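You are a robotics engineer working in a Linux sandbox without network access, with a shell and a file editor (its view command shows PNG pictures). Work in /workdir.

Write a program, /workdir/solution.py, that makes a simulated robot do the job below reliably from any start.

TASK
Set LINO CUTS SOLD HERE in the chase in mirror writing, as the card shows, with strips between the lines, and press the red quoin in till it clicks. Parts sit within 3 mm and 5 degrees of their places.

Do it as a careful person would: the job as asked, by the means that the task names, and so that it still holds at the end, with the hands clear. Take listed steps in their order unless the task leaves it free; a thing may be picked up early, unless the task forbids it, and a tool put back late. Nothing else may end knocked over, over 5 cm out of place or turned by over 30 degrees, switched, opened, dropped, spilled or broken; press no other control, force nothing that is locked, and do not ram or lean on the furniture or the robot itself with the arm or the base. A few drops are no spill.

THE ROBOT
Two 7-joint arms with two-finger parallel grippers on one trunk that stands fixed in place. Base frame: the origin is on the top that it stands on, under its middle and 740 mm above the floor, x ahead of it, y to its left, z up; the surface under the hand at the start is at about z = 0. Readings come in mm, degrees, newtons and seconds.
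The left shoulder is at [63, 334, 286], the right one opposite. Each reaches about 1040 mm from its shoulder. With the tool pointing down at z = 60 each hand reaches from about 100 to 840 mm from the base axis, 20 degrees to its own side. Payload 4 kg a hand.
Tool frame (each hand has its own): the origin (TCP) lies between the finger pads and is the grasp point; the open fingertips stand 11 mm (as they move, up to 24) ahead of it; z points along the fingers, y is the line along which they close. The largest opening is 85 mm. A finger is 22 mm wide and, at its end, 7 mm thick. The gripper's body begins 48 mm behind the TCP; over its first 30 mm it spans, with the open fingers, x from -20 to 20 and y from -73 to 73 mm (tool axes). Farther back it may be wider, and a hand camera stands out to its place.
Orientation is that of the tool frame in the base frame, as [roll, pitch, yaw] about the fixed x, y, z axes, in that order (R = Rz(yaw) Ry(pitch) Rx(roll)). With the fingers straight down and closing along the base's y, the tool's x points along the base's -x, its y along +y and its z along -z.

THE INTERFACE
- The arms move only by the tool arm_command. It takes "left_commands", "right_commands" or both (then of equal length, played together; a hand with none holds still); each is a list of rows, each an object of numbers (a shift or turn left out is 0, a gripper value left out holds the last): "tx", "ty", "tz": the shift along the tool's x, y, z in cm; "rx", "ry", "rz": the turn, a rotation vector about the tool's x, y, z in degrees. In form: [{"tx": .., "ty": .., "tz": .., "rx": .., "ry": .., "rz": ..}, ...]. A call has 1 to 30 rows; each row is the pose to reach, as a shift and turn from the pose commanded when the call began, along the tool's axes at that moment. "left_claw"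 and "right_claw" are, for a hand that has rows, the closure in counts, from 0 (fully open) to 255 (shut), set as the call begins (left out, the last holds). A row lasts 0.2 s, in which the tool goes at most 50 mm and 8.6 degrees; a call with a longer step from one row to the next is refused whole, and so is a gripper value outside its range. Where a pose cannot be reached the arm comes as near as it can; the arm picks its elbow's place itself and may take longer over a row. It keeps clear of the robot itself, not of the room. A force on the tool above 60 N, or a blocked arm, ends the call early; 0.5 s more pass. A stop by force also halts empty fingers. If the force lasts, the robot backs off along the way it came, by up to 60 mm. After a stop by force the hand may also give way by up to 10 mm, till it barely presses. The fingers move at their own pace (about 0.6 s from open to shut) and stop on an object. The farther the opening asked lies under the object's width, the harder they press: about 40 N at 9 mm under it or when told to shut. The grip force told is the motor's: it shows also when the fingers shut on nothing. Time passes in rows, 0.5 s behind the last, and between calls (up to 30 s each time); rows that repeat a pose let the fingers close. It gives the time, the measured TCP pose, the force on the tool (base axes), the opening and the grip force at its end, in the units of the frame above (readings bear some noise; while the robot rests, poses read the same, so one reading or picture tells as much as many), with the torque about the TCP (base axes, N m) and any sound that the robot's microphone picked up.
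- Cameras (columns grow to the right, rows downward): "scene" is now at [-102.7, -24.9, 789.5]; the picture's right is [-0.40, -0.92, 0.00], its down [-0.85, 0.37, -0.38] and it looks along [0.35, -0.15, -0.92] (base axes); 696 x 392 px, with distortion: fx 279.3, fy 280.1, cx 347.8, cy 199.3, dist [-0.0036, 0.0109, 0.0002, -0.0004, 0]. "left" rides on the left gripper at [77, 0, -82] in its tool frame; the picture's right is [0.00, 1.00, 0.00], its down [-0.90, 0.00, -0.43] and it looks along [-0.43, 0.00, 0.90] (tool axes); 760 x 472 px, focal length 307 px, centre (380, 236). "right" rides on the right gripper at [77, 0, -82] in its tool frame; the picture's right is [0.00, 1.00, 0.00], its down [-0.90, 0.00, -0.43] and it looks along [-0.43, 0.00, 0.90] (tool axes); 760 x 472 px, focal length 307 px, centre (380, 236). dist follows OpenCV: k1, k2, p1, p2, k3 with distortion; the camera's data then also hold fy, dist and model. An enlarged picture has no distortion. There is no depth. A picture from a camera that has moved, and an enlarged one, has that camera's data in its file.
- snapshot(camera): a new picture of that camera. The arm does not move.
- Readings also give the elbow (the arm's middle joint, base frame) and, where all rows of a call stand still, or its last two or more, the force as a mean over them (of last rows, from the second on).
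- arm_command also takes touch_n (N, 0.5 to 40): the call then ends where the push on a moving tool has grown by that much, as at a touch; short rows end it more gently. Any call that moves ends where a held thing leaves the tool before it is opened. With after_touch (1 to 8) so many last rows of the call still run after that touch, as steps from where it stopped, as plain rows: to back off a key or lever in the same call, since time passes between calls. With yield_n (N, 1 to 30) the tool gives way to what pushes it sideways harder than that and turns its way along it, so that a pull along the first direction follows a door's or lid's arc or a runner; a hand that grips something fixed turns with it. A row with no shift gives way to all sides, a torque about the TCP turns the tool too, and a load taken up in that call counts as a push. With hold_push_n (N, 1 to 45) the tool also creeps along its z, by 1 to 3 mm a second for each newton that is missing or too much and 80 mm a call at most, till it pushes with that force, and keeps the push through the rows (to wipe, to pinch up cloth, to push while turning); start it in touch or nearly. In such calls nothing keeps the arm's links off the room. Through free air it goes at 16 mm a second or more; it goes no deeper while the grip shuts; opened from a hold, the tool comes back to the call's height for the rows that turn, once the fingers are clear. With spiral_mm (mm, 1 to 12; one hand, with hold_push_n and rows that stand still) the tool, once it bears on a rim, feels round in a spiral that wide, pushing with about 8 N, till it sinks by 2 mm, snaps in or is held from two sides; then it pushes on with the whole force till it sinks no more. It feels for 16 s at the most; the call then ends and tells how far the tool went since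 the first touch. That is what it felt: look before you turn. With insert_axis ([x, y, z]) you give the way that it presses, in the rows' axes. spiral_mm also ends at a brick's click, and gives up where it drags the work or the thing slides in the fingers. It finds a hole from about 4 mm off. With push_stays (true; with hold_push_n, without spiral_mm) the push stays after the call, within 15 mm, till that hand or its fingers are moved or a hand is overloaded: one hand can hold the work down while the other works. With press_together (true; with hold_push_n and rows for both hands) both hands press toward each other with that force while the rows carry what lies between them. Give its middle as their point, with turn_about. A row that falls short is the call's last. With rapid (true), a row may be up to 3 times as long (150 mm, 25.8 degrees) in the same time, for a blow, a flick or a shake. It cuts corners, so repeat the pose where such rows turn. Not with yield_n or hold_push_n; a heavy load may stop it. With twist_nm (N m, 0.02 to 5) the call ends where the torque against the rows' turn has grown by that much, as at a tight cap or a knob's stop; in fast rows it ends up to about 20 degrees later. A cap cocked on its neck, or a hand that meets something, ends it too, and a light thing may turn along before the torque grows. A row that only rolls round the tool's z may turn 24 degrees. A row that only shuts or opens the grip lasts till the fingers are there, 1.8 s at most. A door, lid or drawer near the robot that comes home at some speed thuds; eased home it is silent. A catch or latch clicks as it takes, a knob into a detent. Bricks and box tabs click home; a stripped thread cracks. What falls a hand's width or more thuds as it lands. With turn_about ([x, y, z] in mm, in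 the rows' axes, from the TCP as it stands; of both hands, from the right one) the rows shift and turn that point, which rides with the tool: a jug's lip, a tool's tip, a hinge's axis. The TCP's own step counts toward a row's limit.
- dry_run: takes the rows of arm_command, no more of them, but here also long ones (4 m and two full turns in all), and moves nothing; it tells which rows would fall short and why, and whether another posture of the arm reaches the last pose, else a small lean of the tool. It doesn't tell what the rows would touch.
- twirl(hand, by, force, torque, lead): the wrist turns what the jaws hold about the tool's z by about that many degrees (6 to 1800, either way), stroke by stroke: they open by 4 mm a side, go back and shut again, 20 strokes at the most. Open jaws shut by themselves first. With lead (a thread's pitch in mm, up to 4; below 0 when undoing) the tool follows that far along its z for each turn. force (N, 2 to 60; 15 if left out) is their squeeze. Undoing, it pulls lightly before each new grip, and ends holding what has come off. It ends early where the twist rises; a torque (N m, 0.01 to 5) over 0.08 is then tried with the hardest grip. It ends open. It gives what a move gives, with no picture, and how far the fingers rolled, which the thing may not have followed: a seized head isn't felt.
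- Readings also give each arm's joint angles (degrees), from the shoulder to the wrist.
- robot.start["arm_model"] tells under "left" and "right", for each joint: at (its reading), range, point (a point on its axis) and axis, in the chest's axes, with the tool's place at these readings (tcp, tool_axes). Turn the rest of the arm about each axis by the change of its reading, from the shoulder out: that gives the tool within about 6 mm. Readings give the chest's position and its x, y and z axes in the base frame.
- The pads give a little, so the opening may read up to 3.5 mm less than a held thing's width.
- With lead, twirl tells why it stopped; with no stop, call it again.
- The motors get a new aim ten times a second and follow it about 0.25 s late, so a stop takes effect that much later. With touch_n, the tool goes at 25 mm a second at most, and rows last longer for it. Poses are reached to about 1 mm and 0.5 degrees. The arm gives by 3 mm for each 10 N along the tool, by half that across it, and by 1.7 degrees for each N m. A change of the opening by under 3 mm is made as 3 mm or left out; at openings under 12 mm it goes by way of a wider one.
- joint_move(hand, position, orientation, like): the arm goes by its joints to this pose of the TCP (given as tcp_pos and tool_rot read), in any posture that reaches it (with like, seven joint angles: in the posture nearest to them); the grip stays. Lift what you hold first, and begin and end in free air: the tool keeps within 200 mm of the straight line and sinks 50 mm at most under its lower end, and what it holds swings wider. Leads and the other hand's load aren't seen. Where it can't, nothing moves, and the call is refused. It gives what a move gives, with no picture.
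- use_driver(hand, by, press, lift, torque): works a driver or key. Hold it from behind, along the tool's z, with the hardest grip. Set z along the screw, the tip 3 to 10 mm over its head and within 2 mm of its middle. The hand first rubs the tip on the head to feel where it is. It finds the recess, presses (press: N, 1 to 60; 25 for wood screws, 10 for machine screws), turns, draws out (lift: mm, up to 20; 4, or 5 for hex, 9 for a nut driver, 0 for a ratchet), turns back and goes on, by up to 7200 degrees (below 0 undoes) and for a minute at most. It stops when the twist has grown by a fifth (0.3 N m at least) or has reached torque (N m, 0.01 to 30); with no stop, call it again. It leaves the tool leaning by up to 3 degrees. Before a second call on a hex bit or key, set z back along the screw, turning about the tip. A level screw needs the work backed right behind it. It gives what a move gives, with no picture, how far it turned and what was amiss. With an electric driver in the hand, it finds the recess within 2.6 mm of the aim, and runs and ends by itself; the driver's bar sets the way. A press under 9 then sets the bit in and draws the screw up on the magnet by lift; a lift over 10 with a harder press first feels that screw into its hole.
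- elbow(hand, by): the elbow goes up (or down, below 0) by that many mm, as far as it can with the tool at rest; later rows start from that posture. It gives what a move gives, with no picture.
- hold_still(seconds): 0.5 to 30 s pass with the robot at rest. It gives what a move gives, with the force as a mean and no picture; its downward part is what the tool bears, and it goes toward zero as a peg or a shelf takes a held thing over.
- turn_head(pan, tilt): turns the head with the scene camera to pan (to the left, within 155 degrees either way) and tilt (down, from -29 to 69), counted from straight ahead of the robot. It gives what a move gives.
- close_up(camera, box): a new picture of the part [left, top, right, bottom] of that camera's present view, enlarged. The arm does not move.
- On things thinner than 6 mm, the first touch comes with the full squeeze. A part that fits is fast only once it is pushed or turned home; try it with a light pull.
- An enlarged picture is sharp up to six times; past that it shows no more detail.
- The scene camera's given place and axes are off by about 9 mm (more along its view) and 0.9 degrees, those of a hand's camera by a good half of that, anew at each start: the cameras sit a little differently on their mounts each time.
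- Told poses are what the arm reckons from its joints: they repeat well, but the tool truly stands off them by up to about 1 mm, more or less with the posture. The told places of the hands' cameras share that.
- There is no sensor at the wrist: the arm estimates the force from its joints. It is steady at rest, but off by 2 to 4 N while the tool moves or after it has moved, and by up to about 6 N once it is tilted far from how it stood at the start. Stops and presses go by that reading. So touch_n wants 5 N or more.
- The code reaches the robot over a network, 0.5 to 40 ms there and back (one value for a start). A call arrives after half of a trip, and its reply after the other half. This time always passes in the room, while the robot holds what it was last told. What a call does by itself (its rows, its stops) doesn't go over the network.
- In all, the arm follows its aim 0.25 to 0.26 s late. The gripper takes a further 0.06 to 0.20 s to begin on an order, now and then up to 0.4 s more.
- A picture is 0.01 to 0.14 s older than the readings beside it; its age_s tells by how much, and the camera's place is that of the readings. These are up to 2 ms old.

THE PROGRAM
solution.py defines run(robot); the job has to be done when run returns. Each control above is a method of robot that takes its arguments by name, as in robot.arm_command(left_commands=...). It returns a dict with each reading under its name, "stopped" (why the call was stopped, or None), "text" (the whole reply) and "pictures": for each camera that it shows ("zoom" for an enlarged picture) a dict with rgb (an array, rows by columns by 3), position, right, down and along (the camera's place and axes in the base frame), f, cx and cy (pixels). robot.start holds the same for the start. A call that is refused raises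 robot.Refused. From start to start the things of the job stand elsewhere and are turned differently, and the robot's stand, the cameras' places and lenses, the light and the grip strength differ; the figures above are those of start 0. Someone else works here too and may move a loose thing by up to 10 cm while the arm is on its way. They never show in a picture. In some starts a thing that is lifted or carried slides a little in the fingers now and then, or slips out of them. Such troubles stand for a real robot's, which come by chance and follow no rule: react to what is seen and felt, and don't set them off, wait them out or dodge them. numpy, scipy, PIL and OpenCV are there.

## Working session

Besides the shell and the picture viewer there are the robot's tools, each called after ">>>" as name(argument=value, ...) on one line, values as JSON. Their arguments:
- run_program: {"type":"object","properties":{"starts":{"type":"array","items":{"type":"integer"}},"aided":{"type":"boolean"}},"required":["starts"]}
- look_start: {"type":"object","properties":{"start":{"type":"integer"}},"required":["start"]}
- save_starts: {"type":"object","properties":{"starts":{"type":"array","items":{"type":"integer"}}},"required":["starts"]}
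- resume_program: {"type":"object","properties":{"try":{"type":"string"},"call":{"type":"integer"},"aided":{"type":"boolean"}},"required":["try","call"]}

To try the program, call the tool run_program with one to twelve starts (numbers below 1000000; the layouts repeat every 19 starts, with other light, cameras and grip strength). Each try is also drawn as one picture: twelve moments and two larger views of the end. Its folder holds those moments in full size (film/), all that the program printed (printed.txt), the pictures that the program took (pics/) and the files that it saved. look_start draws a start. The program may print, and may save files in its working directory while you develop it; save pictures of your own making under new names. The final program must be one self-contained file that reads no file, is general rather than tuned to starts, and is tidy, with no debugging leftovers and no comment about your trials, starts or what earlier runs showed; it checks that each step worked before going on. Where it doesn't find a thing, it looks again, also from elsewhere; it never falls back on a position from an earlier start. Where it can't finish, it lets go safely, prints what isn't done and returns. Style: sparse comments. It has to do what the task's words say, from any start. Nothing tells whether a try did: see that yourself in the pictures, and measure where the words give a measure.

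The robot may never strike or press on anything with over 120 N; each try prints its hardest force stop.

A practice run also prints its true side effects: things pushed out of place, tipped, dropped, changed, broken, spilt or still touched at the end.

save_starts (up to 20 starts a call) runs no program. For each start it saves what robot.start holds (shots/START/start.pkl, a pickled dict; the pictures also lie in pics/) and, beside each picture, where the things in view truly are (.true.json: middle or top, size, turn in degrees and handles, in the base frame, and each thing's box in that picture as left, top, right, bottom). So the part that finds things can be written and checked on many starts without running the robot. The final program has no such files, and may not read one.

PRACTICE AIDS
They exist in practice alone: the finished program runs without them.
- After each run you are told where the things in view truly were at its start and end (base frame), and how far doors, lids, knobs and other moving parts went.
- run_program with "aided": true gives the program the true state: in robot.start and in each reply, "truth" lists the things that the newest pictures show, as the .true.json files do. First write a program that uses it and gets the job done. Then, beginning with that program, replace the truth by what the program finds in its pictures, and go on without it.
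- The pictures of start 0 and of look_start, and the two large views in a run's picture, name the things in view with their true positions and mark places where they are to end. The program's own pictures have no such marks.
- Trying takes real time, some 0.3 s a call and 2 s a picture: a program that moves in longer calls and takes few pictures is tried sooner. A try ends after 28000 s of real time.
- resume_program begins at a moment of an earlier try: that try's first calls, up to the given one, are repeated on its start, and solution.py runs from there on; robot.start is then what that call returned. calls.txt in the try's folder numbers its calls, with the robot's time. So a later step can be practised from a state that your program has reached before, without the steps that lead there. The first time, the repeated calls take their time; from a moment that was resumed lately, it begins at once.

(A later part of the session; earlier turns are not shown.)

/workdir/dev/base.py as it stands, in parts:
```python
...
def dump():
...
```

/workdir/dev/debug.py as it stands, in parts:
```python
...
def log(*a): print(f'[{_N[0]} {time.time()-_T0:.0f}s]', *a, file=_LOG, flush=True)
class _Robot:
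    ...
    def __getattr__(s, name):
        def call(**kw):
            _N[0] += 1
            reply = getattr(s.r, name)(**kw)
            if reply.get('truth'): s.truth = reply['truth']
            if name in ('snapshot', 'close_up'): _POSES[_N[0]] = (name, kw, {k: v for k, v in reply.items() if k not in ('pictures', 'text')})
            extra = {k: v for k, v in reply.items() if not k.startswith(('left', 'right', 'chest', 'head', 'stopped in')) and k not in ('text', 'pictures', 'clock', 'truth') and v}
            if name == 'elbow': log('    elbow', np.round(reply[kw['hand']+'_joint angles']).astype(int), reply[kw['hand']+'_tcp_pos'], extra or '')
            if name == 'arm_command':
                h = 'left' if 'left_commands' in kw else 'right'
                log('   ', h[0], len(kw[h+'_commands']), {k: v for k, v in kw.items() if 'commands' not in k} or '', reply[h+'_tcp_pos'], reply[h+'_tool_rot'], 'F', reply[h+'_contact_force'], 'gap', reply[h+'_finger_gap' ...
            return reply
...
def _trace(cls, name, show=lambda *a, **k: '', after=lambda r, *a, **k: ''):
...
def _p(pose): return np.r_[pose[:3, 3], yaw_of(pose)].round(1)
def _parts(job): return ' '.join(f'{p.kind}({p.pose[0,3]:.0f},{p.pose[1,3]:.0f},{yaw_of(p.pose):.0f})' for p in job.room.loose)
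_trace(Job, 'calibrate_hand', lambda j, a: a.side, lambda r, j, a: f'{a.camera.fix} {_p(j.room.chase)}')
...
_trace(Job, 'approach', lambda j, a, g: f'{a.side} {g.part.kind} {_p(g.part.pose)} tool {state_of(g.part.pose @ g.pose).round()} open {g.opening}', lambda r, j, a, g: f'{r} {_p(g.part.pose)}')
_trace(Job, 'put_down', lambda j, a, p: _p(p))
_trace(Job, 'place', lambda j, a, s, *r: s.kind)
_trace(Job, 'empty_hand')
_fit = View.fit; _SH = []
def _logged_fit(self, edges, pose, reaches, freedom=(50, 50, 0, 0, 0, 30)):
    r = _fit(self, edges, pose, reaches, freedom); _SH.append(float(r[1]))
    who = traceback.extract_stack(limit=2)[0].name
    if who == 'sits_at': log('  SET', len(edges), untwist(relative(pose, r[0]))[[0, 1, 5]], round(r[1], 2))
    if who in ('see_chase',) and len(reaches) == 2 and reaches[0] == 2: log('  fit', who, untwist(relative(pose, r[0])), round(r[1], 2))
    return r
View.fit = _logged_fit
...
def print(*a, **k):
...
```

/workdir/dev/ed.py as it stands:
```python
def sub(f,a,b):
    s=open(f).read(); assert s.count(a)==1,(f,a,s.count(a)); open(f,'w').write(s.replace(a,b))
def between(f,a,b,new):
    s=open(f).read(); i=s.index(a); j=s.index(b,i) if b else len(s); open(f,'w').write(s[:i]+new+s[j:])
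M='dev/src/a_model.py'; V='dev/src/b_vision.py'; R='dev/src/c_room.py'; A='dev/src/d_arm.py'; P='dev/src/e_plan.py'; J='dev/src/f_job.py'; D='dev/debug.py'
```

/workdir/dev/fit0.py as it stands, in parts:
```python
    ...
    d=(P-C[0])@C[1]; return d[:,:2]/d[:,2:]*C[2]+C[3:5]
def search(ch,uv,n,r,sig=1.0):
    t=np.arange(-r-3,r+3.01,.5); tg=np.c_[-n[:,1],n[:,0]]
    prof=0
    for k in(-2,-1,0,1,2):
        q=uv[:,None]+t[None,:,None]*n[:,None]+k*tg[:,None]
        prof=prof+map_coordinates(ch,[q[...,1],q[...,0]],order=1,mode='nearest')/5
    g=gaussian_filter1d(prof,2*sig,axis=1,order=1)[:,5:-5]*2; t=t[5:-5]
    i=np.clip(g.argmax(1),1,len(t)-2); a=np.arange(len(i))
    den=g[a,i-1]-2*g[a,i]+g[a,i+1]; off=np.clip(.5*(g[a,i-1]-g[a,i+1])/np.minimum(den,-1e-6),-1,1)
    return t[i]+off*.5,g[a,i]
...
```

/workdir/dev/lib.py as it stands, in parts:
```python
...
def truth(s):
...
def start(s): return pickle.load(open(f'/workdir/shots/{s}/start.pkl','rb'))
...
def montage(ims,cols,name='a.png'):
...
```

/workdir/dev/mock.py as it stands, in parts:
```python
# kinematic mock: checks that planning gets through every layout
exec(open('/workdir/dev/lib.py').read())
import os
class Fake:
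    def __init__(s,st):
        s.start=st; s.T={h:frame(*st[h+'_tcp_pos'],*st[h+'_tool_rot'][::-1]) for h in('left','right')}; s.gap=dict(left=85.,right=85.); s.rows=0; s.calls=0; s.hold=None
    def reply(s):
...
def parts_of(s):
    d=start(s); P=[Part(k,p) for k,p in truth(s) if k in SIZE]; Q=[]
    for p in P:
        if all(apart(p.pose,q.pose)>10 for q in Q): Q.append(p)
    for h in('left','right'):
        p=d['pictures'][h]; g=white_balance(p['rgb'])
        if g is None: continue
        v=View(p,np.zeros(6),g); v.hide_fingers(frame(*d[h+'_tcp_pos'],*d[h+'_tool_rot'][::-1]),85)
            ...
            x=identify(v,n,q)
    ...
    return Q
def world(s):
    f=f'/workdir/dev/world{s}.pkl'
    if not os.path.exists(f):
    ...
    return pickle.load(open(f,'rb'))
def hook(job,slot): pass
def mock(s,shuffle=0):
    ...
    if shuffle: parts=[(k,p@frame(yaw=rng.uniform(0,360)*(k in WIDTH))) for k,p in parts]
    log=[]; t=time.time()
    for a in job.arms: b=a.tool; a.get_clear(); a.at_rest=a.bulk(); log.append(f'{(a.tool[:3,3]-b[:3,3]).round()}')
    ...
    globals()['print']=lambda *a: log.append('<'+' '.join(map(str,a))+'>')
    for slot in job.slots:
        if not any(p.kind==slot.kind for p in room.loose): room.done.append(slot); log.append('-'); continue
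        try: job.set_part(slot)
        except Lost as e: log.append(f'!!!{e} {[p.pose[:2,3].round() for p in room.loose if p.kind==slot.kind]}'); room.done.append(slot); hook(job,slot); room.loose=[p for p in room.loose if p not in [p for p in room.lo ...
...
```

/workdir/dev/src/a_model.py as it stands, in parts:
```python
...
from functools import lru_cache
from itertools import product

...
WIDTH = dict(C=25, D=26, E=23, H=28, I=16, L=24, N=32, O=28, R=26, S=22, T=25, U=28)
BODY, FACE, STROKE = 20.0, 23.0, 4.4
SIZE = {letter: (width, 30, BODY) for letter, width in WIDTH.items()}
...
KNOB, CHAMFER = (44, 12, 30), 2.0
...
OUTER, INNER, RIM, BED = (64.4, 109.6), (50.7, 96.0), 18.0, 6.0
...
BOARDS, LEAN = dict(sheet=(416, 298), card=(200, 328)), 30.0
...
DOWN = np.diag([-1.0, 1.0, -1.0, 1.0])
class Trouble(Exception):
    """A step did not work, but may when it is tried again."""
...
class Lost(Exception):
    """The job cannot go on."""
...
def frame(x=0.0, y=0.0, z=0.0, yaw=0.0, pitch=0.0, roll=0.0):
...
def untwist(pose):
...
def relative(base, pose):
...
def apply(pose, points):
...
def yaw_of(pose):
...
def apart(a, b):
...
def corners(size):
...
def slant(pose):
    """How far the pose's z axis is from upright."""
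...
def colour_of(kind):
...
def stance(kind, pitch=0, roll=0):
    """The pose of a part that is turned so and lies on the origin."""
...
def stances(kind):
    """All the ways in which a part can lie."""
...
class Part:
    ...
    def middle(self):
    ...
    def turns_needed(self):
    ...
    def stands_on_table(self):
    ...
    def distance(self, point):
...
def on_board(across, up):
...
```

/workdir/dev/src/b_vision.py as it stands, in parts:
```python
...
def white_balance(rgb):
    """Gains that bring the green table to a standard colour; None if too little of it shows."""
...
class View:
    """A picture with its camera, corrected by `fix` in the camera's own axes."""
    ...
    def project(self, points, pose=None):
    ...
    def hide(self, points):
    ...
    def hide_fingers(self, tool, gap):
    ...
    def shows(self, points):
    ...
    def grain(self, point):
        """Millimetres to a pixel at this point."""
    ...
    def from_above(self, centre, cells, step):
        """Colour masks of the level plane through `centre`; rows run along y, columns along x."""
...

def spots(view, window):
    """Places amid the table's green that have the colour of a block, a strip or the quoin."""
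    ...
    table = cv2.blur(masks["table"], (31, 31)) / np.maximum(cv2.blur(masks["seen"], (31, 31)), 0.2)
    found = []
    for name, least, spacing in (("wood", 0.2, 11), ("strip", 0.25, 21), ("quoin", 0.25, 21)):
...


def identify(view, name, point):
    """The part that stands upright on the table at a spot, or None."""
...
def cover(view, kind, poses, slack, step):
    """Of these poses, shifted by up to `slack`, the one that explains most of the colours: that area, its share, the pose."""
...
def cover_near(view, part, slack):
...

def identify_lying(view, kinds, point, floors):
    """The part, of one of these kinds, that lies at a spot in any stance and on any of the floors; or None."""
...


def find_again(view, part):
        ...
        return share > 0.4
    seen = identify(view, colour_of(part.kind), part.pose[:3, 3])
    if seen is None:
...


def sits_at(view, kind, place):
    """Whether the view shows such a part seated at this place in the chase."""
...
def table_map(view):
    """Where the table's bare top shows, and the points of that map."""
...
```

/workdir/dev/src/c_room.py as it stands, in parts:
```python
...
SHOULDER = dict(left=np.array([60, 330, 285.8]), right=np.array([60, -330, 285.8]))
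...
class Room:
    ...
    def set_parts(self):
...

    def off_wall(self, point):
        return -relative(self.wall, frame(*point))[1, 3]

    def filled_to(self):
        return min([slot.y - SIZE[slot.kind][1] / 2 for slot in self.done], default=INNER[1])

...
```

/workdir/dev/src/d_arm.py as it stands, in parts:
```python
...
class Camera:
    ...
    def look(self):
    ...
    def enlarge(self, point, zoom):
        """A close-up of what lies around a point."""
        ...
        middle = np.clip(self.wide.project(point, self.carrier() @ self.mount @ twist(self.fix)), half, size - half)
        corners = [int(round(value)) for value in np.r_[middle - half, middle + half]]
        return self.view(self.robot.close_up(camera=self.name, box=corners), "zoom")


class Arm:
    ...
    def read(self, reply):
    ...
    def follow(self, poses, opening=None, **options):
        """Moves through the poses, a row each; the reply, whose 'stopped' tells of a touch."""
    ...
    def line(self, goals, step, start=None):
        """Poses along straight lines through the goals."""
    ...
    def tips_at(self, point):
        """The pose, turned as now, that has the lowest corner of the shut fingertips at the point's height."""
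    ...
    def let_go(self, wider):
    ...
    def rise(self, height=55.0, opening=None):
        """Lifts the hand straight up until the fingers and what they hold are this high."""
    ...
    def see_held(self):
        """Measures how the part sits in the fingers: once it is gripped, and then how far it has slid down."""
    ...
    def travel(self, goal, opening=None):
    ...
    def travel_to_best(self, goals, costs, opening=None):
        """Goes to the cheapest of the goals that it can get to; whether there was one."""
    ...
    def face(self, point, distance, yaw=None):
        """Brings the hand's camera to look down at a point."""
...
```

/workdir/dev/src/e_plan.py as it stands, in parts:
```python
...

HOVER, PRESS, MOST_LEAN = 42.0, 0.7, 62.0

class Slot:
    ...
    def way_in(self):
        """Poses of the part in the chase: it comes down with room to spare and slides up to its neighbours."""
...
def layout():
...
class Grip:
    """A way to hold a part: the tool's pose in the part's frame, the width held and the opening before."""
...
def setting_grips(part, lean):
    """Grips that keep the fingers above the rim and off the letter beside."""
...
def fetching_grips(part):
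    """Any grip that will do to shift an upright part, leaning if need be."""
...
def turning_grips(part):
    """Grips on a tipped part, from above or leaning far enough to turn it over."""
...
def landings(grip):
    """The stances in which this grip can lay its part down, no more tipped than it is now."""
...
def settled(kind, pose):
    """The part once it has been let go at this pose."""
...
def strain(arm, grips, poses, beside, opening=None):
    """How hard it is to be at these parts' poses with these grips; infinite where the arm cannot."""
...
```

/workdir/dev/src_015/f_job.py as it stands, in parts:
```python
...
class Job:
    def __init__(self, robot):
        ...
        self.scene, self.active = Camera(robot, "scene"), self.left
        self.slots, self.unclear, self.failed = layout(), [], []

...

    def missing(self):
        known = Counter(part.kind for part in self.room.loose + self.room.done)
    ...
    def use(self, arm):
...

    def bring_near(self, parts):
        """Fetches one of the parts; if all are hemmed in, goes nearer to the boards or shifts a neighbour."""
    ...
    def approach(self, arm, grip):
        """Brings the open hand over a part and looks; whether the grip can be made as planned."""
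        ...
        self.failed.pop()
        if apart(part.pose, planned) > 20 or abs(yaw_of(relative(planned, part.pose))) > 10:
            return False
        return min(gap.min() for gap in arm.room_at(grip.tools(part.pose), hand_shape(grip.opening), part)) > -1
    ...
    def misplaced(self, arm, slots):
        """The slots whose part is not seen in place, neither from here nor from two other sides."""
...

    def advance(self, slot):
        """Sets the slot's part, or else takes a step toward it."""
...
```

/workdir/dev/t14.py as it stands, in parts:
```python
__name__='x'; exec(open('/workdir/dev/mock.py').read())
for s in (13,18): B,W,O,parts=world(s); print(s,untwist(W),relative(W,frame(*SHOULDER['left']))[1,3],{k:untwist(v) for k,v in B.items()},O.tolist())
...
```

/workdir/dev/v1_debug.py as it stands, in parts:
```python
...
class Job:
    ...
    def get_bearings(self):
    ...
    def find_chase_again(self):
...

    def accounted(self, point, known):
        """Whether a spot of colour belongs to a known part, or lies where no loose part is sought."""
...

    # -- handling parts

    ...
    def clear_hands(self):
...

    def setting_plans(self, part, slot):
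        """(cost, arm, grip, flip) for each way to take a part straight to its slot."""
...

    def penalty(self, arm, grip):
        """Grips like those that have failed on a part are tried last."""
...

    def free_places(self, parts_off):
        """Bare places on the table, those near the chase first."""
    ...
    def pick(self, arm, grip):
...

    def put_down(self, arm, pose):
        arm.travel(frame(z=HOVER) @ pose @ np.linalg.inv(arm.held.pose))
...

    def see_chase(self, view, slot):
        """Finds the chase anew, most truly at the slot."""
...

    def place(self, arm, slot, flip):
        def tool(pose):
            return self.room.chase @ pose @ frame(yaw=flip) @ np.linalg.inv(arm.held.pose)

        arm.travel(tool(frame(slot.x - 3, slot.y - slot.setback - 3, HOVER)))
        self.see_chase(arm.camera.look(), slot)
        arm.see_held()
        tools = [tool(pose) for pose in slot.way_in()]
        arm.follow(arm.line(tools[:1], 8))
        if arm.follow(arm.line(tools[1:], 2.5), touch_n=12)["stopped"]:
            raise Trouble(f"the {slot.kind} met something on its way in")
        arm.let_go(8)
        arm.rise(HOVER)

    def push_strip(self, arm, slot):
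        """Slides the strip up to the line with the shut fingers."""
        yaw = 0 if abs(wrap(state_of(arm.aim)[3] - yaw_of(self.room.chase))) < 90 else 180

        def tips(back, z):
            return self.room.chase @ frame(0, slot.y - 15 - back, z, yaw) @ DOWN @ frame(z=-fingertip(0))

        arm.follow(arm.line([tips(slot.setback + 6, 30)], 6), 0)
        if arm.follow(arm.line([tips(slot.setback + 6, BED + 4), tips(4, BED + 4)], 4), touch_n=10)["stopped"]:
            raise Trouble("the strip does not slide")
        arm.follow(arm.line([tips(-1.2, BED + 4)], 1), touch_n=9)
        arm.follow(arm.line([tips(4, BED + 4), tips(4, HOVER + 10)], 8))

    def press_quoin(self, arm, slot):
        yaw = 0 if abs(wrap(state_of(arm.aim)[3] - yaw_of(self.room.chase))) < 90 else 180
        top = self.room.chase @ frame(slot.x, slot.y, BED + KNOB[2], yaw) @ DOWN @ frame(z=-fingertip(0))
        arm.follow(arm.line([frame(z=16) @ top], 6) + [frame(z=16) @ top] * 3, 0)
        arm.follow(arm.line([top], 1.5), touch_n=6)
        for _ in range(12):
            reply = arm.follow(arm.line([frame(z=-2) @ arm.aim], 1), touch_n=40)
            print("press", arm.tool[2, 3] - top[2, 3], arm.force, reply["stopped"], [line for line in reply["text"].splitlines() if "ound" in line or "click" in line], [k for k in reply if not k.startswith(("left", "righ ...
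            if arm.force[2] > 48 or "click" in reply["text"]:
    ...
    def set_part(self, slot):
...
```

```bash
cd /workdir; cat > /tmp/e.py <<'E'
exec(open('dev/ed.py').read())
sub(A,'''        corners = [int(round(value)) for value in np.r_[middle - half, middle + half]]
        return self.view(self.robot.close_up(camera=self.name, box=corners), "zoom")''','''        bounds = [int(round(value)) for value in np.r_[middle - half, middle + half]]
        return self.view(self.robot.close_up(camera=self.name, box=bounds), "zoom")''')
between(V,'def identify_lying(','    seen = identify(view, colour_of','''def best_lying(view, kinds, point, floors):
    """Like cover, over these kinds in every stance and on every floor; the kind is told last."""
    results, eye = [], view.pose[:3, 3]
    for kind, floor in product(kinds, floors):
        place = point + (eye - point) * (floor + 12 - point[2]) / (eye[2] - point[2])
        for lying in stances(kind):
            poses = [frame(*place[:2], floor, yaw) @ lying for yaw in range(0, 360, 10)]
            rough = cover(view, kind, poses, 16 if kind in WIDTH else 48, 2.0)[2]
            results.append((*cover_near(view, Part(kind, rough), 4), kind))
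    return max(results, key=lambda result: result[0])


def find_again(view, part, floors):
    """Brings a part's pose up to date; whether the view shows it near where it was."""
    if not part.stands_on_table():
        same, other = cover_near(view, part, 14), best_lying(view, [part.kind], part.middle(), floors)
        _, share, pose = other[:3] if other[0] > 1.04 * same[0] else same
        part.pose = pose if share > 0.4 else part.pose
        return share > 0.4
''')
between(V,'def spots(','    found = []','''def spots(view, window, chase):
    """Places amid the table's green, or on the chase, that have the colour of a block, a strip or the quoin."""
    low, high = window
    masks = view.from_above(np.r_[(low + high) / 2, 12], np.ceil((high - low) / 6).astype(int), 3.0)
    table = cv2.blur(masks["table"], (31, 31)) / np.maximum(cv2.blur(masks["seen"], (31, 31)), 0.2)
    table[on_chase(chase, masks["points"])] = 1
''')
sub(V,'def spots(','''def on_chase(chase, points):
    return (abs(apply(np.linalg.inv(chase), points)[..., :2]) < OUTER).all(-1)


def spots(''')
sub(R,'''    def filled_to(self):''','''    def floors(self, point):
        """Heights on which a part may lie at this point."""
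        return (BED, RIM, BED + FACE) if on_chase(self.chase, point) else (0,)

    def filled_to(self):''')
between(J,'    def accounted(','    def missing(','''    def accounted(self, name, point, known):
        """Whether a spot of colour belongs to a known part, or lies off the table."""
        return (any(colour_of(part.kind) == name and part.distance(point) < 11 for part in known)
                or cv2.pointPolygonTest(self.room.outline, (float(point[0]), float(point[1])), True) < 8)

    def refresh(self, view):
        """Finds anew the known parts that a view shows from near by; those that it found."""
        room = self.room
        room.loose = [part for part in room.loose if view.from_above(part.middle(), 2, 2.5)["table"].mean() < 0.6]
        return [part for part in room.loose if view.grain(part.middle()) < 1.1 and view.shows(part.middle())[0]
                and find_again(view, part, room.floors(part.middle()))]

    def identify_stray(self, view, name, point):
        """The missing part that lies at a spot, tipped over or on the chase; or None."""
        room, kinds = self.room, [kind for kind in self.missing() if colour_of(kind) == name]
        if not 0 < len(kinds) < 3:
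            return None
        quoin = Part("quoin", room.chase @ self.slots[-1].pose)
        if name == "quoin" and quoin.distance(point) < 11:
            # The quoin's place is marked in red; only the knob tells them apart.
            _, share, quoin.pose = cover_near(view, quoin, 4)
            return quoin if share > 0.65 else None
        _, share, pose, kind = best_lying(view, kinds, point, room.floors(point))
        return Part(kind, pose) if share > 0.4 else None

    def look_around(self, camera):
        """Brings the list of loose parts up to date with all that a camera shows."""
        room, view = self.room, camera.look()
        self.refresh(view)
        for name, pose in room.boards.items():
            view.hide(apply(pose, on_board(*(corners((*BOARDS[name], 0))[:, :2] + (0, BOARDS[name][1] / 2)).T)))
        closes, doubtful = [], []
        for name, point in spots(view, (room.outline.min(0), room.outline.max(0)), room.chase):
            wanted = name != "quoin" or name in self.missing()
            if not wanted or view.grain(point) > (2 if camera.arm else 4.5) or self.accounted(name, point, room.parts()):
                continue
            ring = point + (35 if name == "wood" else 70) * np.array([(1, 0, 0), (-1, 0, 0), (0, 1, 0), (0, -1, 0)])
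            close = next((close for close in closes if close.shows(ring).all()), None)
            if close is None:
                close = camera.enlarge(point, view.grain(point) / 0.7)
                closes.append(close)
            part = None if on_chase(room.chase, point) else identify(close, name, point)
            if part:
                room.loose = [other for other in room.loose if apart(other.pose, part.pose) > 14] + [part]
            doubtful.append((name, point, close))
        self.unclear = []
        for name, point, close in doubtful:
            if not self.accounted(name, point, room.parts()):
                part = self.identify_stray(close, name, point)
                room.loose += [part] if part else []
                self.unclear += [] if part else [point]

''')
sub(R,'''    def off_wall(''','''    def parts(self):
        return self.loose + self.set_parts()

    def off_wall(''')
between(J,'    def search(','    # -- handling parts','''    def face(self, point, distance):
        """The arm that has brought its camera over a point, or None."""
        for arm in sorted(self.arms, key=lambda arm: abs(np.linalg.norm(point - SHOULDER[arm.side]) - 500)
                          + 400 * (not arm.calibrated) + 80 * (arm is not self.active)):
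            self.use(arm)
            if arm.face(point, distance):
                return arm
        return None

    def search(self):
        """Looks for the missing parts, first with the scene camera and then with the hands."""
        room = self.room
        self.clear_hands()
        self.look_around(self.scene)
        if not self.missing():
            return
        bare, points = table_map(self.scene.look())
        hidden = [point for point in points[::8, ::8][cv2.blur(bare.astype(np.float32), (9, 9))[::8, ::8] < 0.3]
                  if not self.accounted(None, point, []) and room.off_wall(point) > 150]
        places = self.unclear + sorted(hidden, key=lambda point: np.linalg.norm(point - room.chase[:3, 3]))
        while places:
            arm = self.face(places[0], 260)
            if arm:
                self.look_around(arm.camera)
                if not self.missing():
                    return
            places = [point for point in places if np.linalg.norm(point - places[0]) > 110]
        self.searches += 1
        if self.searches > 1:
            raise Lost(f"no {self.missing()[0]} was found")
        room.loose = []

''')
sub(J,'self.slots, self.unclear, self.failed = layout(), [], []','self.slots, self.unclear, self.failed, self.searches = layout(), [], [], 0')
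between(J,'    def setting_plans(','    def penalty(','''    def slot_plans(self, part, slot):
        """(cost, arm, grip, flip) for each way to hold a part in its slot, leaning only if the slot needs it."""
        for lean in (0, 6, 12, 18):
            flips, grips = zip(*setting_grips(part, lean))
            goals = [self.room.chase @ frame(slot.x, slot.y - slot.setback, BED, flip) for flip in flips]
            plans = [(cost + grip.cost + 12 * (arm is not self.active), arm, grip, flip) for arm in self.arms if arm.calibrated
                     for cost, grip, flip in zip(strain(arm, grips, goals, self.room.chase, 6), grips, flips) if np.isfinite(cost)]
            if plans:
                return plans
        raise Lost(f"no hand reaches the place of the {slot.kind}")

    def setting_plans(self, part, slot):
        """Those of the slot's plans with which the part can be taken from where it lies."""
        plans = []
        for arm, group in groupby([] if part.turns_needed() else self.slot_plans(part, slot), lambda plan: plan[1]):
            costs, _, grips, flips = zip(*group)
            costs += strain(arm, grips, [part.pose] * len(grips), part) + [self.penalty(arm, grip) for grip in grips]
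            plans += [plan for plan in zip(costs, [arm] * len(grips), grips, flips) if np.isfinite(plan[0])]
        return plans

    def fetching_plans(self, part, turns):
        """(cost, arm, grip, stance) for each way to take a part and lay it down so that it needs so many more turns."""
        grips, plans = turning_grips(part) if part.turns_needed() else fetching_grips(part), []
        for arm in self.arms:
            for cost, grip in zip(strain(arm, grips, [part.pose] * len(grips), part), grips):
                if np.isfinite(cost):
                    cost += grip.cost + self.penalty(arm, grip) + 150 * (not arm.calibrated)
                    plans += [(cost + slant(lying.pose @ grip.pose @ DOWN) / 2, arm, grip, lying.pose)
                              for lying in landings(grip) if lying.turns_needed() == turns]
        return plans

''')
sub(M,'from itertools import product','from itertools import groupby, product')
between(J,'    def free_places(','    def bring_near(','''    def free_places(self, kind):
        """Bare places on the table with room for such a part, those near the chase first."""
        bare, points = table_map(self.scene.look())
        room, needed = cv2.distanceTransform(bare, cv2.DIST_L2, 5)[::5, ::5] * 5, 50 if kind in WIDTH else 75
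        places = [point for point in points[::5, ::5][room > needed]
                  if all(part.distance(point) > needed for part in self.room.loose)]
        return sorted(places, key=lambda point: np.linalg.norm(point - self.room.chase[:3, 3]))[:200:2]

    def prospects(self, part):
        """How hard it is to take the next step with a part that lies so."""
        slot = next((slot for slot in self.slots if slot not in self.room.done and slot.kind == part.kind), None)
        if part.turns_needed():
            plans = self.fetching_plans(part, part.turns_needed() - 1)
        else:
            plans = self.setting_plans(part, slot) if slot else [[0]]
        return min((plan[0] for plan in plans), default=np.inf)

    def resting_places(self, arm, grip, lying, places):
        """(cost, pose) for some poses on the table to which this grip can bring its part."""
        poses = [frame(*place, yaw) @ lying for place in places for yaw in range(0, 360, 30)]
        costs = strain(arm, [grip] * len(poses), poses, grip.part) + np.arange(len(poses)) // 12
        found = []
        for index in [index for index in np.argsort(costs) if np.isfinite(costs[index])][:120:2]:
            found.append((costs[index] + min(self.prospects(settled(grip.part.kind, poses[index])), NO_WAY), poses[index]))
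            if sum(cost < NO_WAY for cost, _ in found) > 7:
                break
        return found

    def fetch(self, parts):
        """Tries to stand one of the parts up, or to shift it to where an arm can go on with it; whether there is a way."""
        self.clear_hands()
        places = self.free_places(parts[0].kind)
        for turns in range(3):
            plans = [plan for part in parts for plan in self.fetching_plans(part, turns)]
            for _, arm, grip, lying in sorted(plans, key=lambda plan: plan[0])[:12]:
                found = [(cost, pose) for cost, pose in self.resting_places(arm, grip, lying, places) if cost < NO_WAY]
                if found:
                    if self.approach(arm, grip):
                        self.pick(arm, grip)
                        self.put_down(arm, found)
                    return True
        return False

''')
sub(P,'HOVER, PRESS, MOST_LEAN = 42.0, 0.7, 62.0','HOVER, PRESS, MOST_LEAN, NO_WAY = 42.0, 0.7, 62.0, 1000')
sub(J,'''        if apart(part.pose, planned) > 20 or abs(yaw_of(relative(planned, part.pose))) > 10:
            return False''','''        shift, turn = np.linalg.norm(untwist(relative(planned, part.pose)).reshape(2, 3), axis=1)
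        if shift > 20 or turn > 10:
            return False''')
between(J,'    def put_down(','    def see_chase(','''    def put_down(self, arm, places):
        held = arm.held
        arm.rise(HOVER)
        goals = [frame(z=HOVER) @ pose @ np.linalg.inv(held.pose) for _, pose in places]
        if not places or not arm.travel_to_best(goals, [cost for cost, _ in places]):
            raise Trouble(f"there is no way to put the {held.kind} down")
        low = frame(z=-HOVER) @ arm.aim
        arm.follow(arm.line([frame(z=12) @ low], 10))
        arm.follow(arm.line([low], 2), touch_n=6)
        self.room.loose.append(settled(held.kind, min((pose for _, pose in places), key=lambda pose: abs(pose - low @ held.pose).sum())))
        arm.let_go(12)
        arm.rise()

''')
between(J,'    def place(','    def press_quoin(','''    def place(self, arm, slot, flip):
        def tool(pose):
            return self.room.chase @ pose @ frame(yaw=flip) @ np.linalg.inv(arm.held.pose)

        arm.see_held()
        arm.rise(HOVER)
        arm.travel(tool(frame(slot.x - 3, slot.y - slot.setback - 3, HOVER)))
        self.see_chase(arm.camera.look(), slot)
        arm.see_held()
        first, *tools = [tool(pose) for pose in slot.way_in()]
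        arm.follow(arm.line([first], 8))
        for force in (12, 18, 24):
            stopped = arm.follow(arm.line(tools, 2.5), touch_n=force)["stopped"]
            now, goal = (apply(pose, arm.held.pose[:3, 3]) for pose in (arm.tool, tools[-1]))
            if not stopped or now[2] < RIM - 7:
                arm.let_go(8)
                return arm.rise(HOVER)
            if now[2] > RIM - 1.2:
                break
            # It has entered but rubs; the hand has given way, and goes on down from there.
            tools = [frame(*(now - goal)[:2]) @ tools[-1]]
        raise Trouble(f"the {slot.kind} met something on its way in")

    def push_strip(self, arm, slot, setback):
        """Slides the strip up to the line with the thin ends of the shut fingers, and draws them well back."""
        def tips(back, z=BED + 7):
            return arm.tips_at(apply(self.room.chase, (0, slot.y - 15 - back, z)))

        arm.follow(arm.line([tips(setback + 7, 34)], 6), 0)
        if not arm.follow(arm.line([tips(setback + 7), tips(6)], 4), touch_n=10)["stopped"]:
            arm.follow(arm.line([tips(-2)], 1), touch_n=8)
        away = frame(*-9 * self.room.chase[:3, 1]) @ arm.aim
        arm.follow(arm.line([away], 4) + [away] + arm.line([frame(z=HOVER) @ away], 10, away), touch_n=25)

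''')
between(J,'    def advance(',None,'''    def finish(self, arm, slot, setback):
        """Pushes a strip or the quoin home, and checks that the part sits in its place."""
        if slot.kind == "quoin":
            self.press_quoin(arm, slot)
        for _ in range(3 if slot.kind == "strip" else 1):
            over = arm.aim
            if slot.kind == "strip":
                self.push_strip(arm, slot, setback)
            if not self.misplaced(arm, [slot]):
                return self.room.done.append(slot)
            arm.travel(frame(z=15) @ over)
        raise Trouble(f"the {slot.kind} does not sit in its place")

    def lies_ready(self, part, slot):
        """Whether a strip or the quoin lies in the chase so that it only has to be pushed home."""
        place = relative(self.room.chase @ slot.pose, part.pose)
        room_behind = slot.y + INNER[1] - 32 if slot.kind == "strip" else 4
        return (part.kind == slot.kind not in WIDTH and not part.turns_needed() and abs(place[1, 0]) < 0.15
                and abs(place[0, 3]) < 5 and -room_behind < place[1, 3] < 4 and place[2, 3] < 6)

    def advance(self, slot):
        """Sets the slot's part, or else takes a step toward it."""
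        room = self.room
        if self.missing():
            return self.search()
        strays = [part for part in room.loose if on_chase(room.chase, part.middle())]
        parts = strays[:1] or [part for part in room.loose if part.kind == slot.kind]
        if self.lies_ready(parts[0], slot):
            _, arm, grip, flip = min(self.slot_plans(parts[0], slot), key=lambda plan: plan[0])
            setback = max(slot.y - relative(room.chase, parts[0].pose)[1, 3], 0)
            self.use(arm)
            arm.travel(room.chase @ frame(slot.x, slot.y - setback, HOVER, flip) @ grip.pose)
            self.see_chase(arm.camera.look(), slot)
            room.loose.remove(parts[0])
            return self.finish(arm, slot, setback)
        plans = [plan for part in parts if part.kind == slot.kind for plan in self.setting_plans(part, slot)]
        if not plans:
            return self.bring_near(parts)
        _, arm, grip, flip = min(plans, key=lambda plan: plan[0])
        if self.approach(arm, grip):
            self.pick(arm, grip)
            arm.sounds = []
            self.place(arm, slot, flip)
            self.finish(arm, slot, slot.setback)

    def empty_hand(self):
        arm = self.active
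        if arm.held:
            arm.rise(HOVER)
            now = Part(arm.held.kind, arm.tool @ arm.held.pose)
            grip = Grip(now, frame(), arm.width, 7, 0)
            grip.pose, places = np.linalg.inv(arm.held.pose), self.free_places(now.kind)
            self.put_down(arm, [place for lying in landings(grip) for place in self.resting_places(arm, grip, lying.pose, places)])
        arm.rise()

    def take_stock(self):
        """After a mishap: empties the hand, and finds the chase, what is set in it and the loose parts anew."""
        room = self.room
        self.empty_hand()
        self.find_chase_again()
        self.look_around(self.scene)
        arm = self.face(room.chase[:3, 3], 240)
        if arm and arm.calibrated:
            latest = [slot for slot in room.done if slot.y < room.filled_to() + 20]
            wrong = self.misplaced(arm, latest) if latest else []
            room.done = [slot for slot in room.done if slot not in wrong]
            room.loose = [part for part in room.loose if not on_chase(room.chase, part.middle())]
            self.look_around(arm.camera)

    def set_type(self):
        tries, shaken = Counter(), False
        while slots := self.remaining():
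            tries[slots[0]] += 1
            if tries[slots[0]] == 1:
                self.room.doubt = 14.0
            if tries[slots[0]] > 24:
                raise Lost(f"the {slots[0].kind} could not be set")
            try:
                if shaken:
                    self.take_stock()
                else:
                    self.advance(slots[0])
                shaken = False
            except Trouble as trouble:
                print(f"Trying again: {trouble}.")
                shaken = True

    def remaining(self):
        return [slot for slot in self.slots if slot not in self.room.done]

    def work(self):
        self.get_bearings()
        self.set_type()
        arm = self.face(self.room.chase[:3, 3], 240) or self.active
        wrong = self.misplaced(arm, [slot for slot in self.slots if slot.kind != "strip"])
        self.room.done = [slot for slot in self.slots if slot not in wrong]
        if wrong:
            raise Lost("not every part is in its place")
        self.clear_hands()

    def give_up(self):
        for step in (self.empty_hand, self.clear_hands):
            with suppress(Trouble, Lost, self.robot.Refused):
                if self.room.wall is not None and self.room.chase is not None:
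                    step()


def run(robot):
    job = Job(robot)
    try:
        job.work()
        print("Done: the lines are set and the quoin has clicked in.")
    except (Trouble, Lost, robot.Refused) as trouble:
        job.give_up()
        print(f"Not done: {trouble}. Not in place: {', '.join(slot.kind for slot in job.remaining()) or 'nothing'}.")
''')
sub(J,'next((slot for slot in self.slots if slot not in self.room.done and slot.kind == part.kind), None)','next((slot for slot in self.remaining() if slot.kind == part.kind), None)')
sub(D,"_trace(Job, 'put_down', lambda j, a, p: _p(p))","_trace(Job, 'put_down', after=lambda r, j, a, p: f'{_p(j.room.loose[-1].pose)} slant {slant(j.room.loose[-1].pose):.0f}')\n_trace(Job, 'take_stock', after=lambda r, j: f'done {len(j.room.done)}')\n_trace(Job, 'identify_stray', lambda j, v, n, p: f'{n} {p}', lambda r, *a: r and f'{r.kind} {_p(r.pose)} slant {slant(r.pose):.0f}')")
sub(D,"{yaw_of(p.pose):.0f})'","{yaw_of(p.pose):.0f}{'' if p.stands_on_table() else ',z%.0f,s%.0f' % (p.pose[2,3], slant(p.pose))})'")
sub(D,"if name == 'elbow': log('    elbow',","if name in ('elbow', 'joint_move'): log('   ', name,")
sub(D,"    if who == 'sits_at': log('  SET', len(edges), untwist(relative(pose, r[0]))[[0, 1, 5]], round(r[1], 2))\n","    if who == 'sits_at' or traceback.extract_stack(limit=3)[0].name == 'sits_at': _FITS.append(r)\n")
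sub(D,"_fit = View.fit; _SH = []","_fit = View.fit; _SH = []; _FITS = []; _sits = sits_at\ndef sits_at(view, kind, place):\n    _FITS.clear(); r = _sits(view, kind, place); p, s = max(_FITS, key=lambda f: f[1]); log('  SET', kind, untwist(relative(place, p))[[0, 1, 5]], round(s, 2), '' if r else 'NO'); return r")
sub(D,"    if who in ('see_chase',) and len(reaches) == 2 and reaches[0] == 2: log('  fit', who, untwist(relative(pose, r[0])), round(r[1], 2))\n","    if who in ('see_chase',) and reaches[0] == 2 and r[1] < 0.75: log('  fit', who, untwist(relative(pose, r[0])), round(r[1], 2))\n")
# mock
K='dev/mock.py'
sub(K,"s.start=st;","s.start=st; s.Refused=KeyError;")
sub(K,"    for slot in job.slots:\n","    job.take_stock=job.empty_hand\n    for slot in job.slots:\n")
sub(K,"try: job.set_part(slot)","job.remaining=lambda: [x for x in job.slots[job.slots.index(slot):] if x not in room.done]\n        try:\n            room.doubt=14.\n            for _ in range(12):\n                if slot not in room.done:\n                    try: job.advance(slot)\n                    except Trouble as e: log.append(f'<{e}>'); job.empty_hand()\n            if slot not in room.done: raise Lost('loop')")
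sub(K,"    log=[]; t=time.time()","    if s in QUOIN: parts=[p for p in parts if p[0]!='quoin']+[('quoin',frame(*QUOIN[s],0,rng.uniform(0,360)))]\n    if shuffle%2 or s in QUOIN: parts=[(k,p@stance(k,roll=90) if k=='quoin' else p) for k,p in parts]\n    if shuffle>=10: parts=[(k,p@stances(k)[rng.integers(len(stances(k)))] if k!='quoin' and rng.random()<.3 else p) for k,p in parts]\n    log=[]; t=time.time()")
sub(K,"def hook(","QUOIN=pickle.load(open('/workdir/dev/quoins.pkl','rb')) if os.path.exists('/workdir/dev/quoins.pkl') else {}\ndef hook(")
E
python3 /tmp/e.py; cat > dev/t20.py <<'E'
# look_around's pieces on the start pictures: where the quoin lies
exec(open('/workdir/dev/lib.py').read())
ims=[]; Q={}
for s in range(19):
    d=start(s); best=None; ch=[x for k,x in truth(s) if k=='chase'][0]@frame(y=-16.3); B,W,O,_=pickle.load(open(f'/workdir/dev/world{s}.pkl','rb')); out=[]
    for h in ('scene','left','right'):
        p=d['pictures'][h]; g=white_balance(p['rgb'])
        if g is None: continue
        v=View(p,np.zeros(6),g)
        if h!='scene': v.hide_fingers(frame(*d[h+'_tcp_pos'],*d[h+'_tool_rot'][::-1]),85)
        for name,pose in B.items(): v.hide(apply(pose, on_board(*(corners((*BOARDS[name], 0))[:, :2] + (0, BOARDS[name][1] / 2)).T)))
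        seen=[]
        for n,q in spots(v,(O.min(0),O.max(0)),ch):
            if n=='quoin' and not on_chase(ch,q) and all(x.distance(q)>11 for x in seen):
                t=time.time(); up=identify(v,n,q); a,sh,pose,k=best_lying(v,['quoin'],q,(0,)); seen.append(Part(k,pose))
                out.append(f'{h} g{v.grain(q):.1f} up={bool(up)} {a:.0f} {sh:.2f} s{slant(pose):.0f} {pose[:2,3].round()} {yaw_of(pose):.0f} t{time.time()-t:.1f}')
                if sh>0.4 and (best is None or v.grain(q)<best[0]): best=(v.grain(q),v,pose,p)
    print(s,' | '.join(out))
    if best:
        _,v,pose,p=best; u,w=v.project(pose[:3,3]); r=80/best[0]
        im=cv2.warpAffine(p['rgb'][:,:,::-1],np.array([[r/110,0,u-r],[0,r/110,w-r]]),(220,220),flags=cv2.INTER_CUBIC|cv2.WARP_INVERSE_MAP)
        for c in (v.project(apply(pose,np.vstack([corners(SIZE['quoin']),corners(KNOB)[1::2]])))-(u-r,w-r))*110/r: cv2.circle(im,tuple(c.round().astype(int)),1,(255,255,0),-1)
        if slant(pose)>45: Q[s]=Part('quoin',pose).middle()[:2]
    else: im=np.zeros((220,220,3),np.uint8)
    cv2.putText(im,str(s),(4,14),0,0.5,(0,255,255),1); ims.append(im)
montage(ims,7); pickle.dump(Q,open('/workdir/dev/quoins.pkl','wb'))
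E
python3 dev/t20.py
```

```text
0 scene g3.4 up=True 1936 0.53 s0 [ 421. -380.] 90 t0.2 | left g1.4 up=True 1527 0.55 s0 [ 396. -378.] 92 t0.2 | right g1.1 up=True 1526 0.62 s0 [ 384. -384.] 90 t0.2 | right g1.3 up=False 1408 0.48 s90 [ 513. -422.] -90 t0.2
1 scene g3.0 up=True 1868 0.53 s90 [ 376. -299.] 36 t0.2 | right g1.2 up=True 1939 0.82 s90 [ 364. -303.] 34 t0.2
2 scene g3.2 up=True 1298 0.32 s90 [720.  -9.] -62 t0.2 | left g1.6 up=False 726 0.18 s90 [736. -24.] -72 t0.2 | right g1.6 up=False 383 0.11 s90 [748. -27.] 0 t0.2
3 scene g3.7 up=False 867 0.28 s0 [ 366. -622.] 106 t0.2 | right g0.9 up=False 1975 0.82 s90 [ 351. -608.] 70 t0.2
4 scene g3.2 up=True 1455 0.41 s0 [ 334. -499.] 80 t0.2 | right g0.9 up=True 1530 0.60 s0 [ 326. -479.] 82 t0.2
5 scene g3.6 up=True 1858 0.50 s0 [ 376. -615.] 84 t0.2 | right g0.8 up=True 1859 0.74 s0 [ 349. -595.] 82 t0.2
6 scene g2.7 up=True 1450 0.42 s0 [ 380. -210.] 70 t0.2 | left g0.9 up=True 1609 0.57 s0 [ 356. -208.] 70 t0.2 | right g1.1 up=True 1493 0.55 s0 [ 360. -208.] 72 t0.2
7 scene g3.2 up=True 1353 0.46 s90 [ 351. -284.] -10 t0.2 | right g1.2 up=False 1960 0.71 s90 [ 344. -315.] -8 t0.2
8 scene g3.3 up=True 1263 0.40 s90 [ 405. -519.] -68 t0.2 | right g1.0 up=False 1949 0.71 s90 [ 415. -495.] -68 t0.2
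9 scene g4.4 up=True 618 0.20 s0 [743. 131.] 168 t0.2 | left g1.7 up=True 1535 0.53 s0 [732. 138.] 162 t0.2 | right g1.5 up=True 2661 0.54 s0 [735. 150.] 162 t0.2
10 scene g3.1 up=True 1480 0.52 s90 [ 328. -230.] 174 t0.2 | left g0.9 up=False 1294 0.30 s90 [ 325. -247.] -170 t0.2 | right g1.1 up=False 1669 0.66 s90 [ 328. -233.] 176 t0.2
11 scene g3.7 up=True 1939 0.51 s90 [ 389. -490.] 14 t0.2 | left g1.1 up=False 507 0.12 s90 [ 381. -456.] 18 t0.2 | right g1.2 up=False 1869 0.83 s90 [ 388. -448.] 18 t0.2
12 scene g3.5 up=True 674 0.23 s0 [808.  54.] 18 t0.2 | left g1.8 up=False 716 0.22 s0 [790.  64.] 18 t0.2
13 scene g4.4 up=True 1175 0.39 s0 [ 763. -324.] 144 t0.2 | left g1.6 up=True 1199 0.43 s0 [ 760. -348.] 138 t0.2 | right g1.8 up=True 2043 0.49 s0 [ 763. -328.] 140 t0.2
14 scene g2.9 up=True 1646 0.50 s0 [ 324. -152.] 66 t0.2 | left g1.1 up=True 1687 0.58 s0 [ 330. -160.] 66 t0.2 | right g0.9 up=False 474 0.17 s0 [ 332. -154.] 66 t0.2
15 scene g3.1 up=True 2684 0.70 s90 [ 459. -397.] 72 t0.2 | left g1.0 up=False 1153 0.37 s90 [ 447. -409.] 74 t0.2 | right g1.4 up=False 2146 0.79 s90 [ 442. -409.] 74 t0.2
16 scene g3.2 up=False 1621 0.64 s90 [ 332. -192.] 150 t0.2 | left g0.9 up=False 1612 0.42 s90 [ 323. -184.] 150 t0.2 | right g1.1 up=False 1965 0.73 s90 [ 329. -180.] 150 t0.2
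17 left g1.5 up=True 1405 0.46 s90 [772. 180.] -172 t0.2 | right g1.5 up=False 2916 0.58 s0 [780. 201.] 4 t0.2
18 scene g3.7 up=False 1662 0.52 s90 [ 606. -320.] 136 t0.2 | left g1.6 up=False 1402 0.52 s90 [ 598. -314.] 136 t0.2 | right g1.6 up=True 2199 0.58 s90 [ 587. -322.] 136 t0.2
```

View /workdir/pics/a.png

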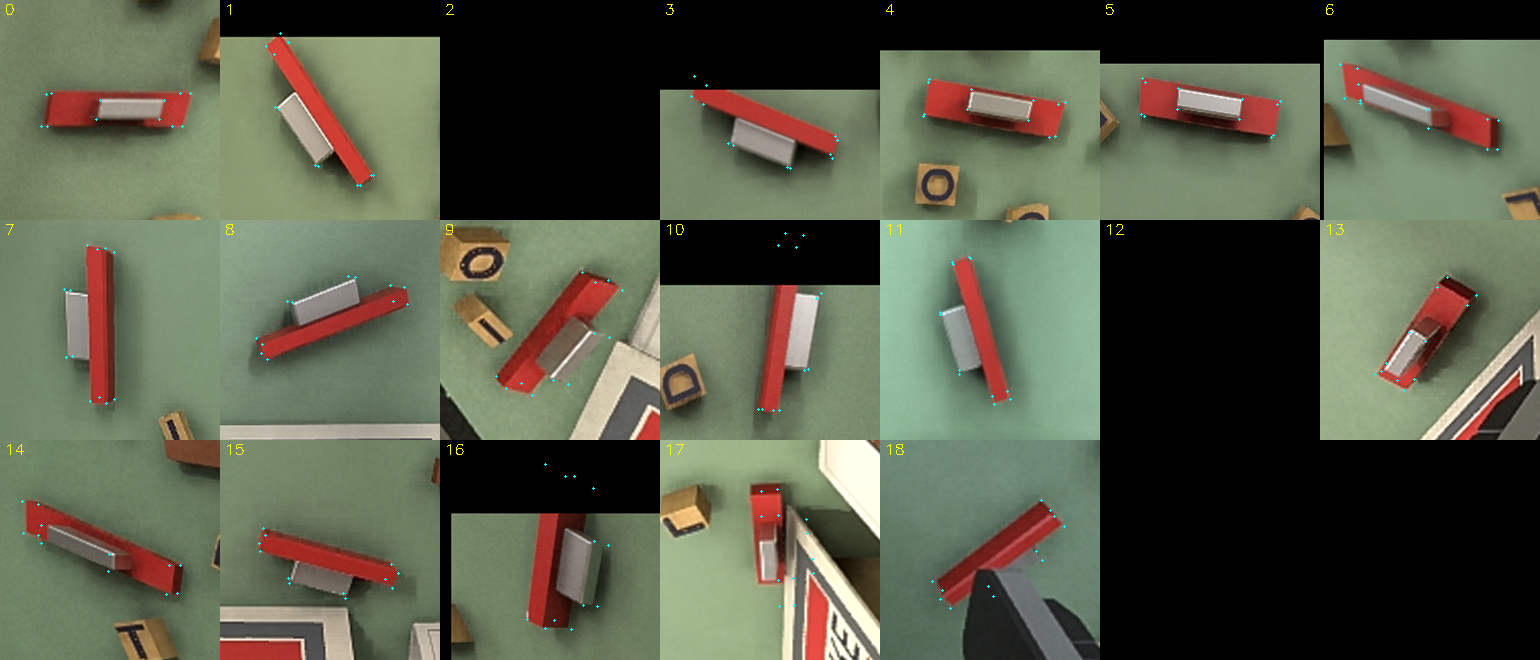

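```bash
cd /workdir; ls; ls dev dev/src; wc -l dev/src/*; ls runs | tail -8
```

```text
dev
pics
runs
shots
solution.py
start0
dev:
base.py
build.py
col.py
debug.py
ed.py
fit0.py
fit1.py
fit2.py
gl.py
lib.py
m.py
mock.py
mockall.sh
p.py
quoins.pkl
src
src_015
t1.py
t10.py
t11.py
t12.py
t13.py
t14.py
t15.py
t16.py
t2.py
t20.py
t3.py
t4.py
t5.py
t6.py
t7.py
t8.py
t9.py
v1_debug.py
world0.pkl
world1.pkl
world10.pkl
world11.pkl
world12.pkl
world13.pkl
world14.pkl
world15.pkl
world16.pkl
world17.pkl
world18.pkl
world2.pkl
world3.pkl
world4.pkl
world5.pkl
world6.pkl
world7.pkl
world8.pkl
world9.pkl

dev/src:
a_model.py
b_vision.py
c_room.py
d_arm.py
e_plan.py
f_job.py
  259 dev/src/a_model.py
  389 dev/src/b_vision.py
  123 dev/src/c_room.py
  263 dev/src/d_arm.py
  128 dev/src/e_plan.py
  504 dev/src/f_job.py
 1666 total
013_start12
013_start17
013_start9
014_start0
015_start0
015_start1
015_start2
015_start5
```

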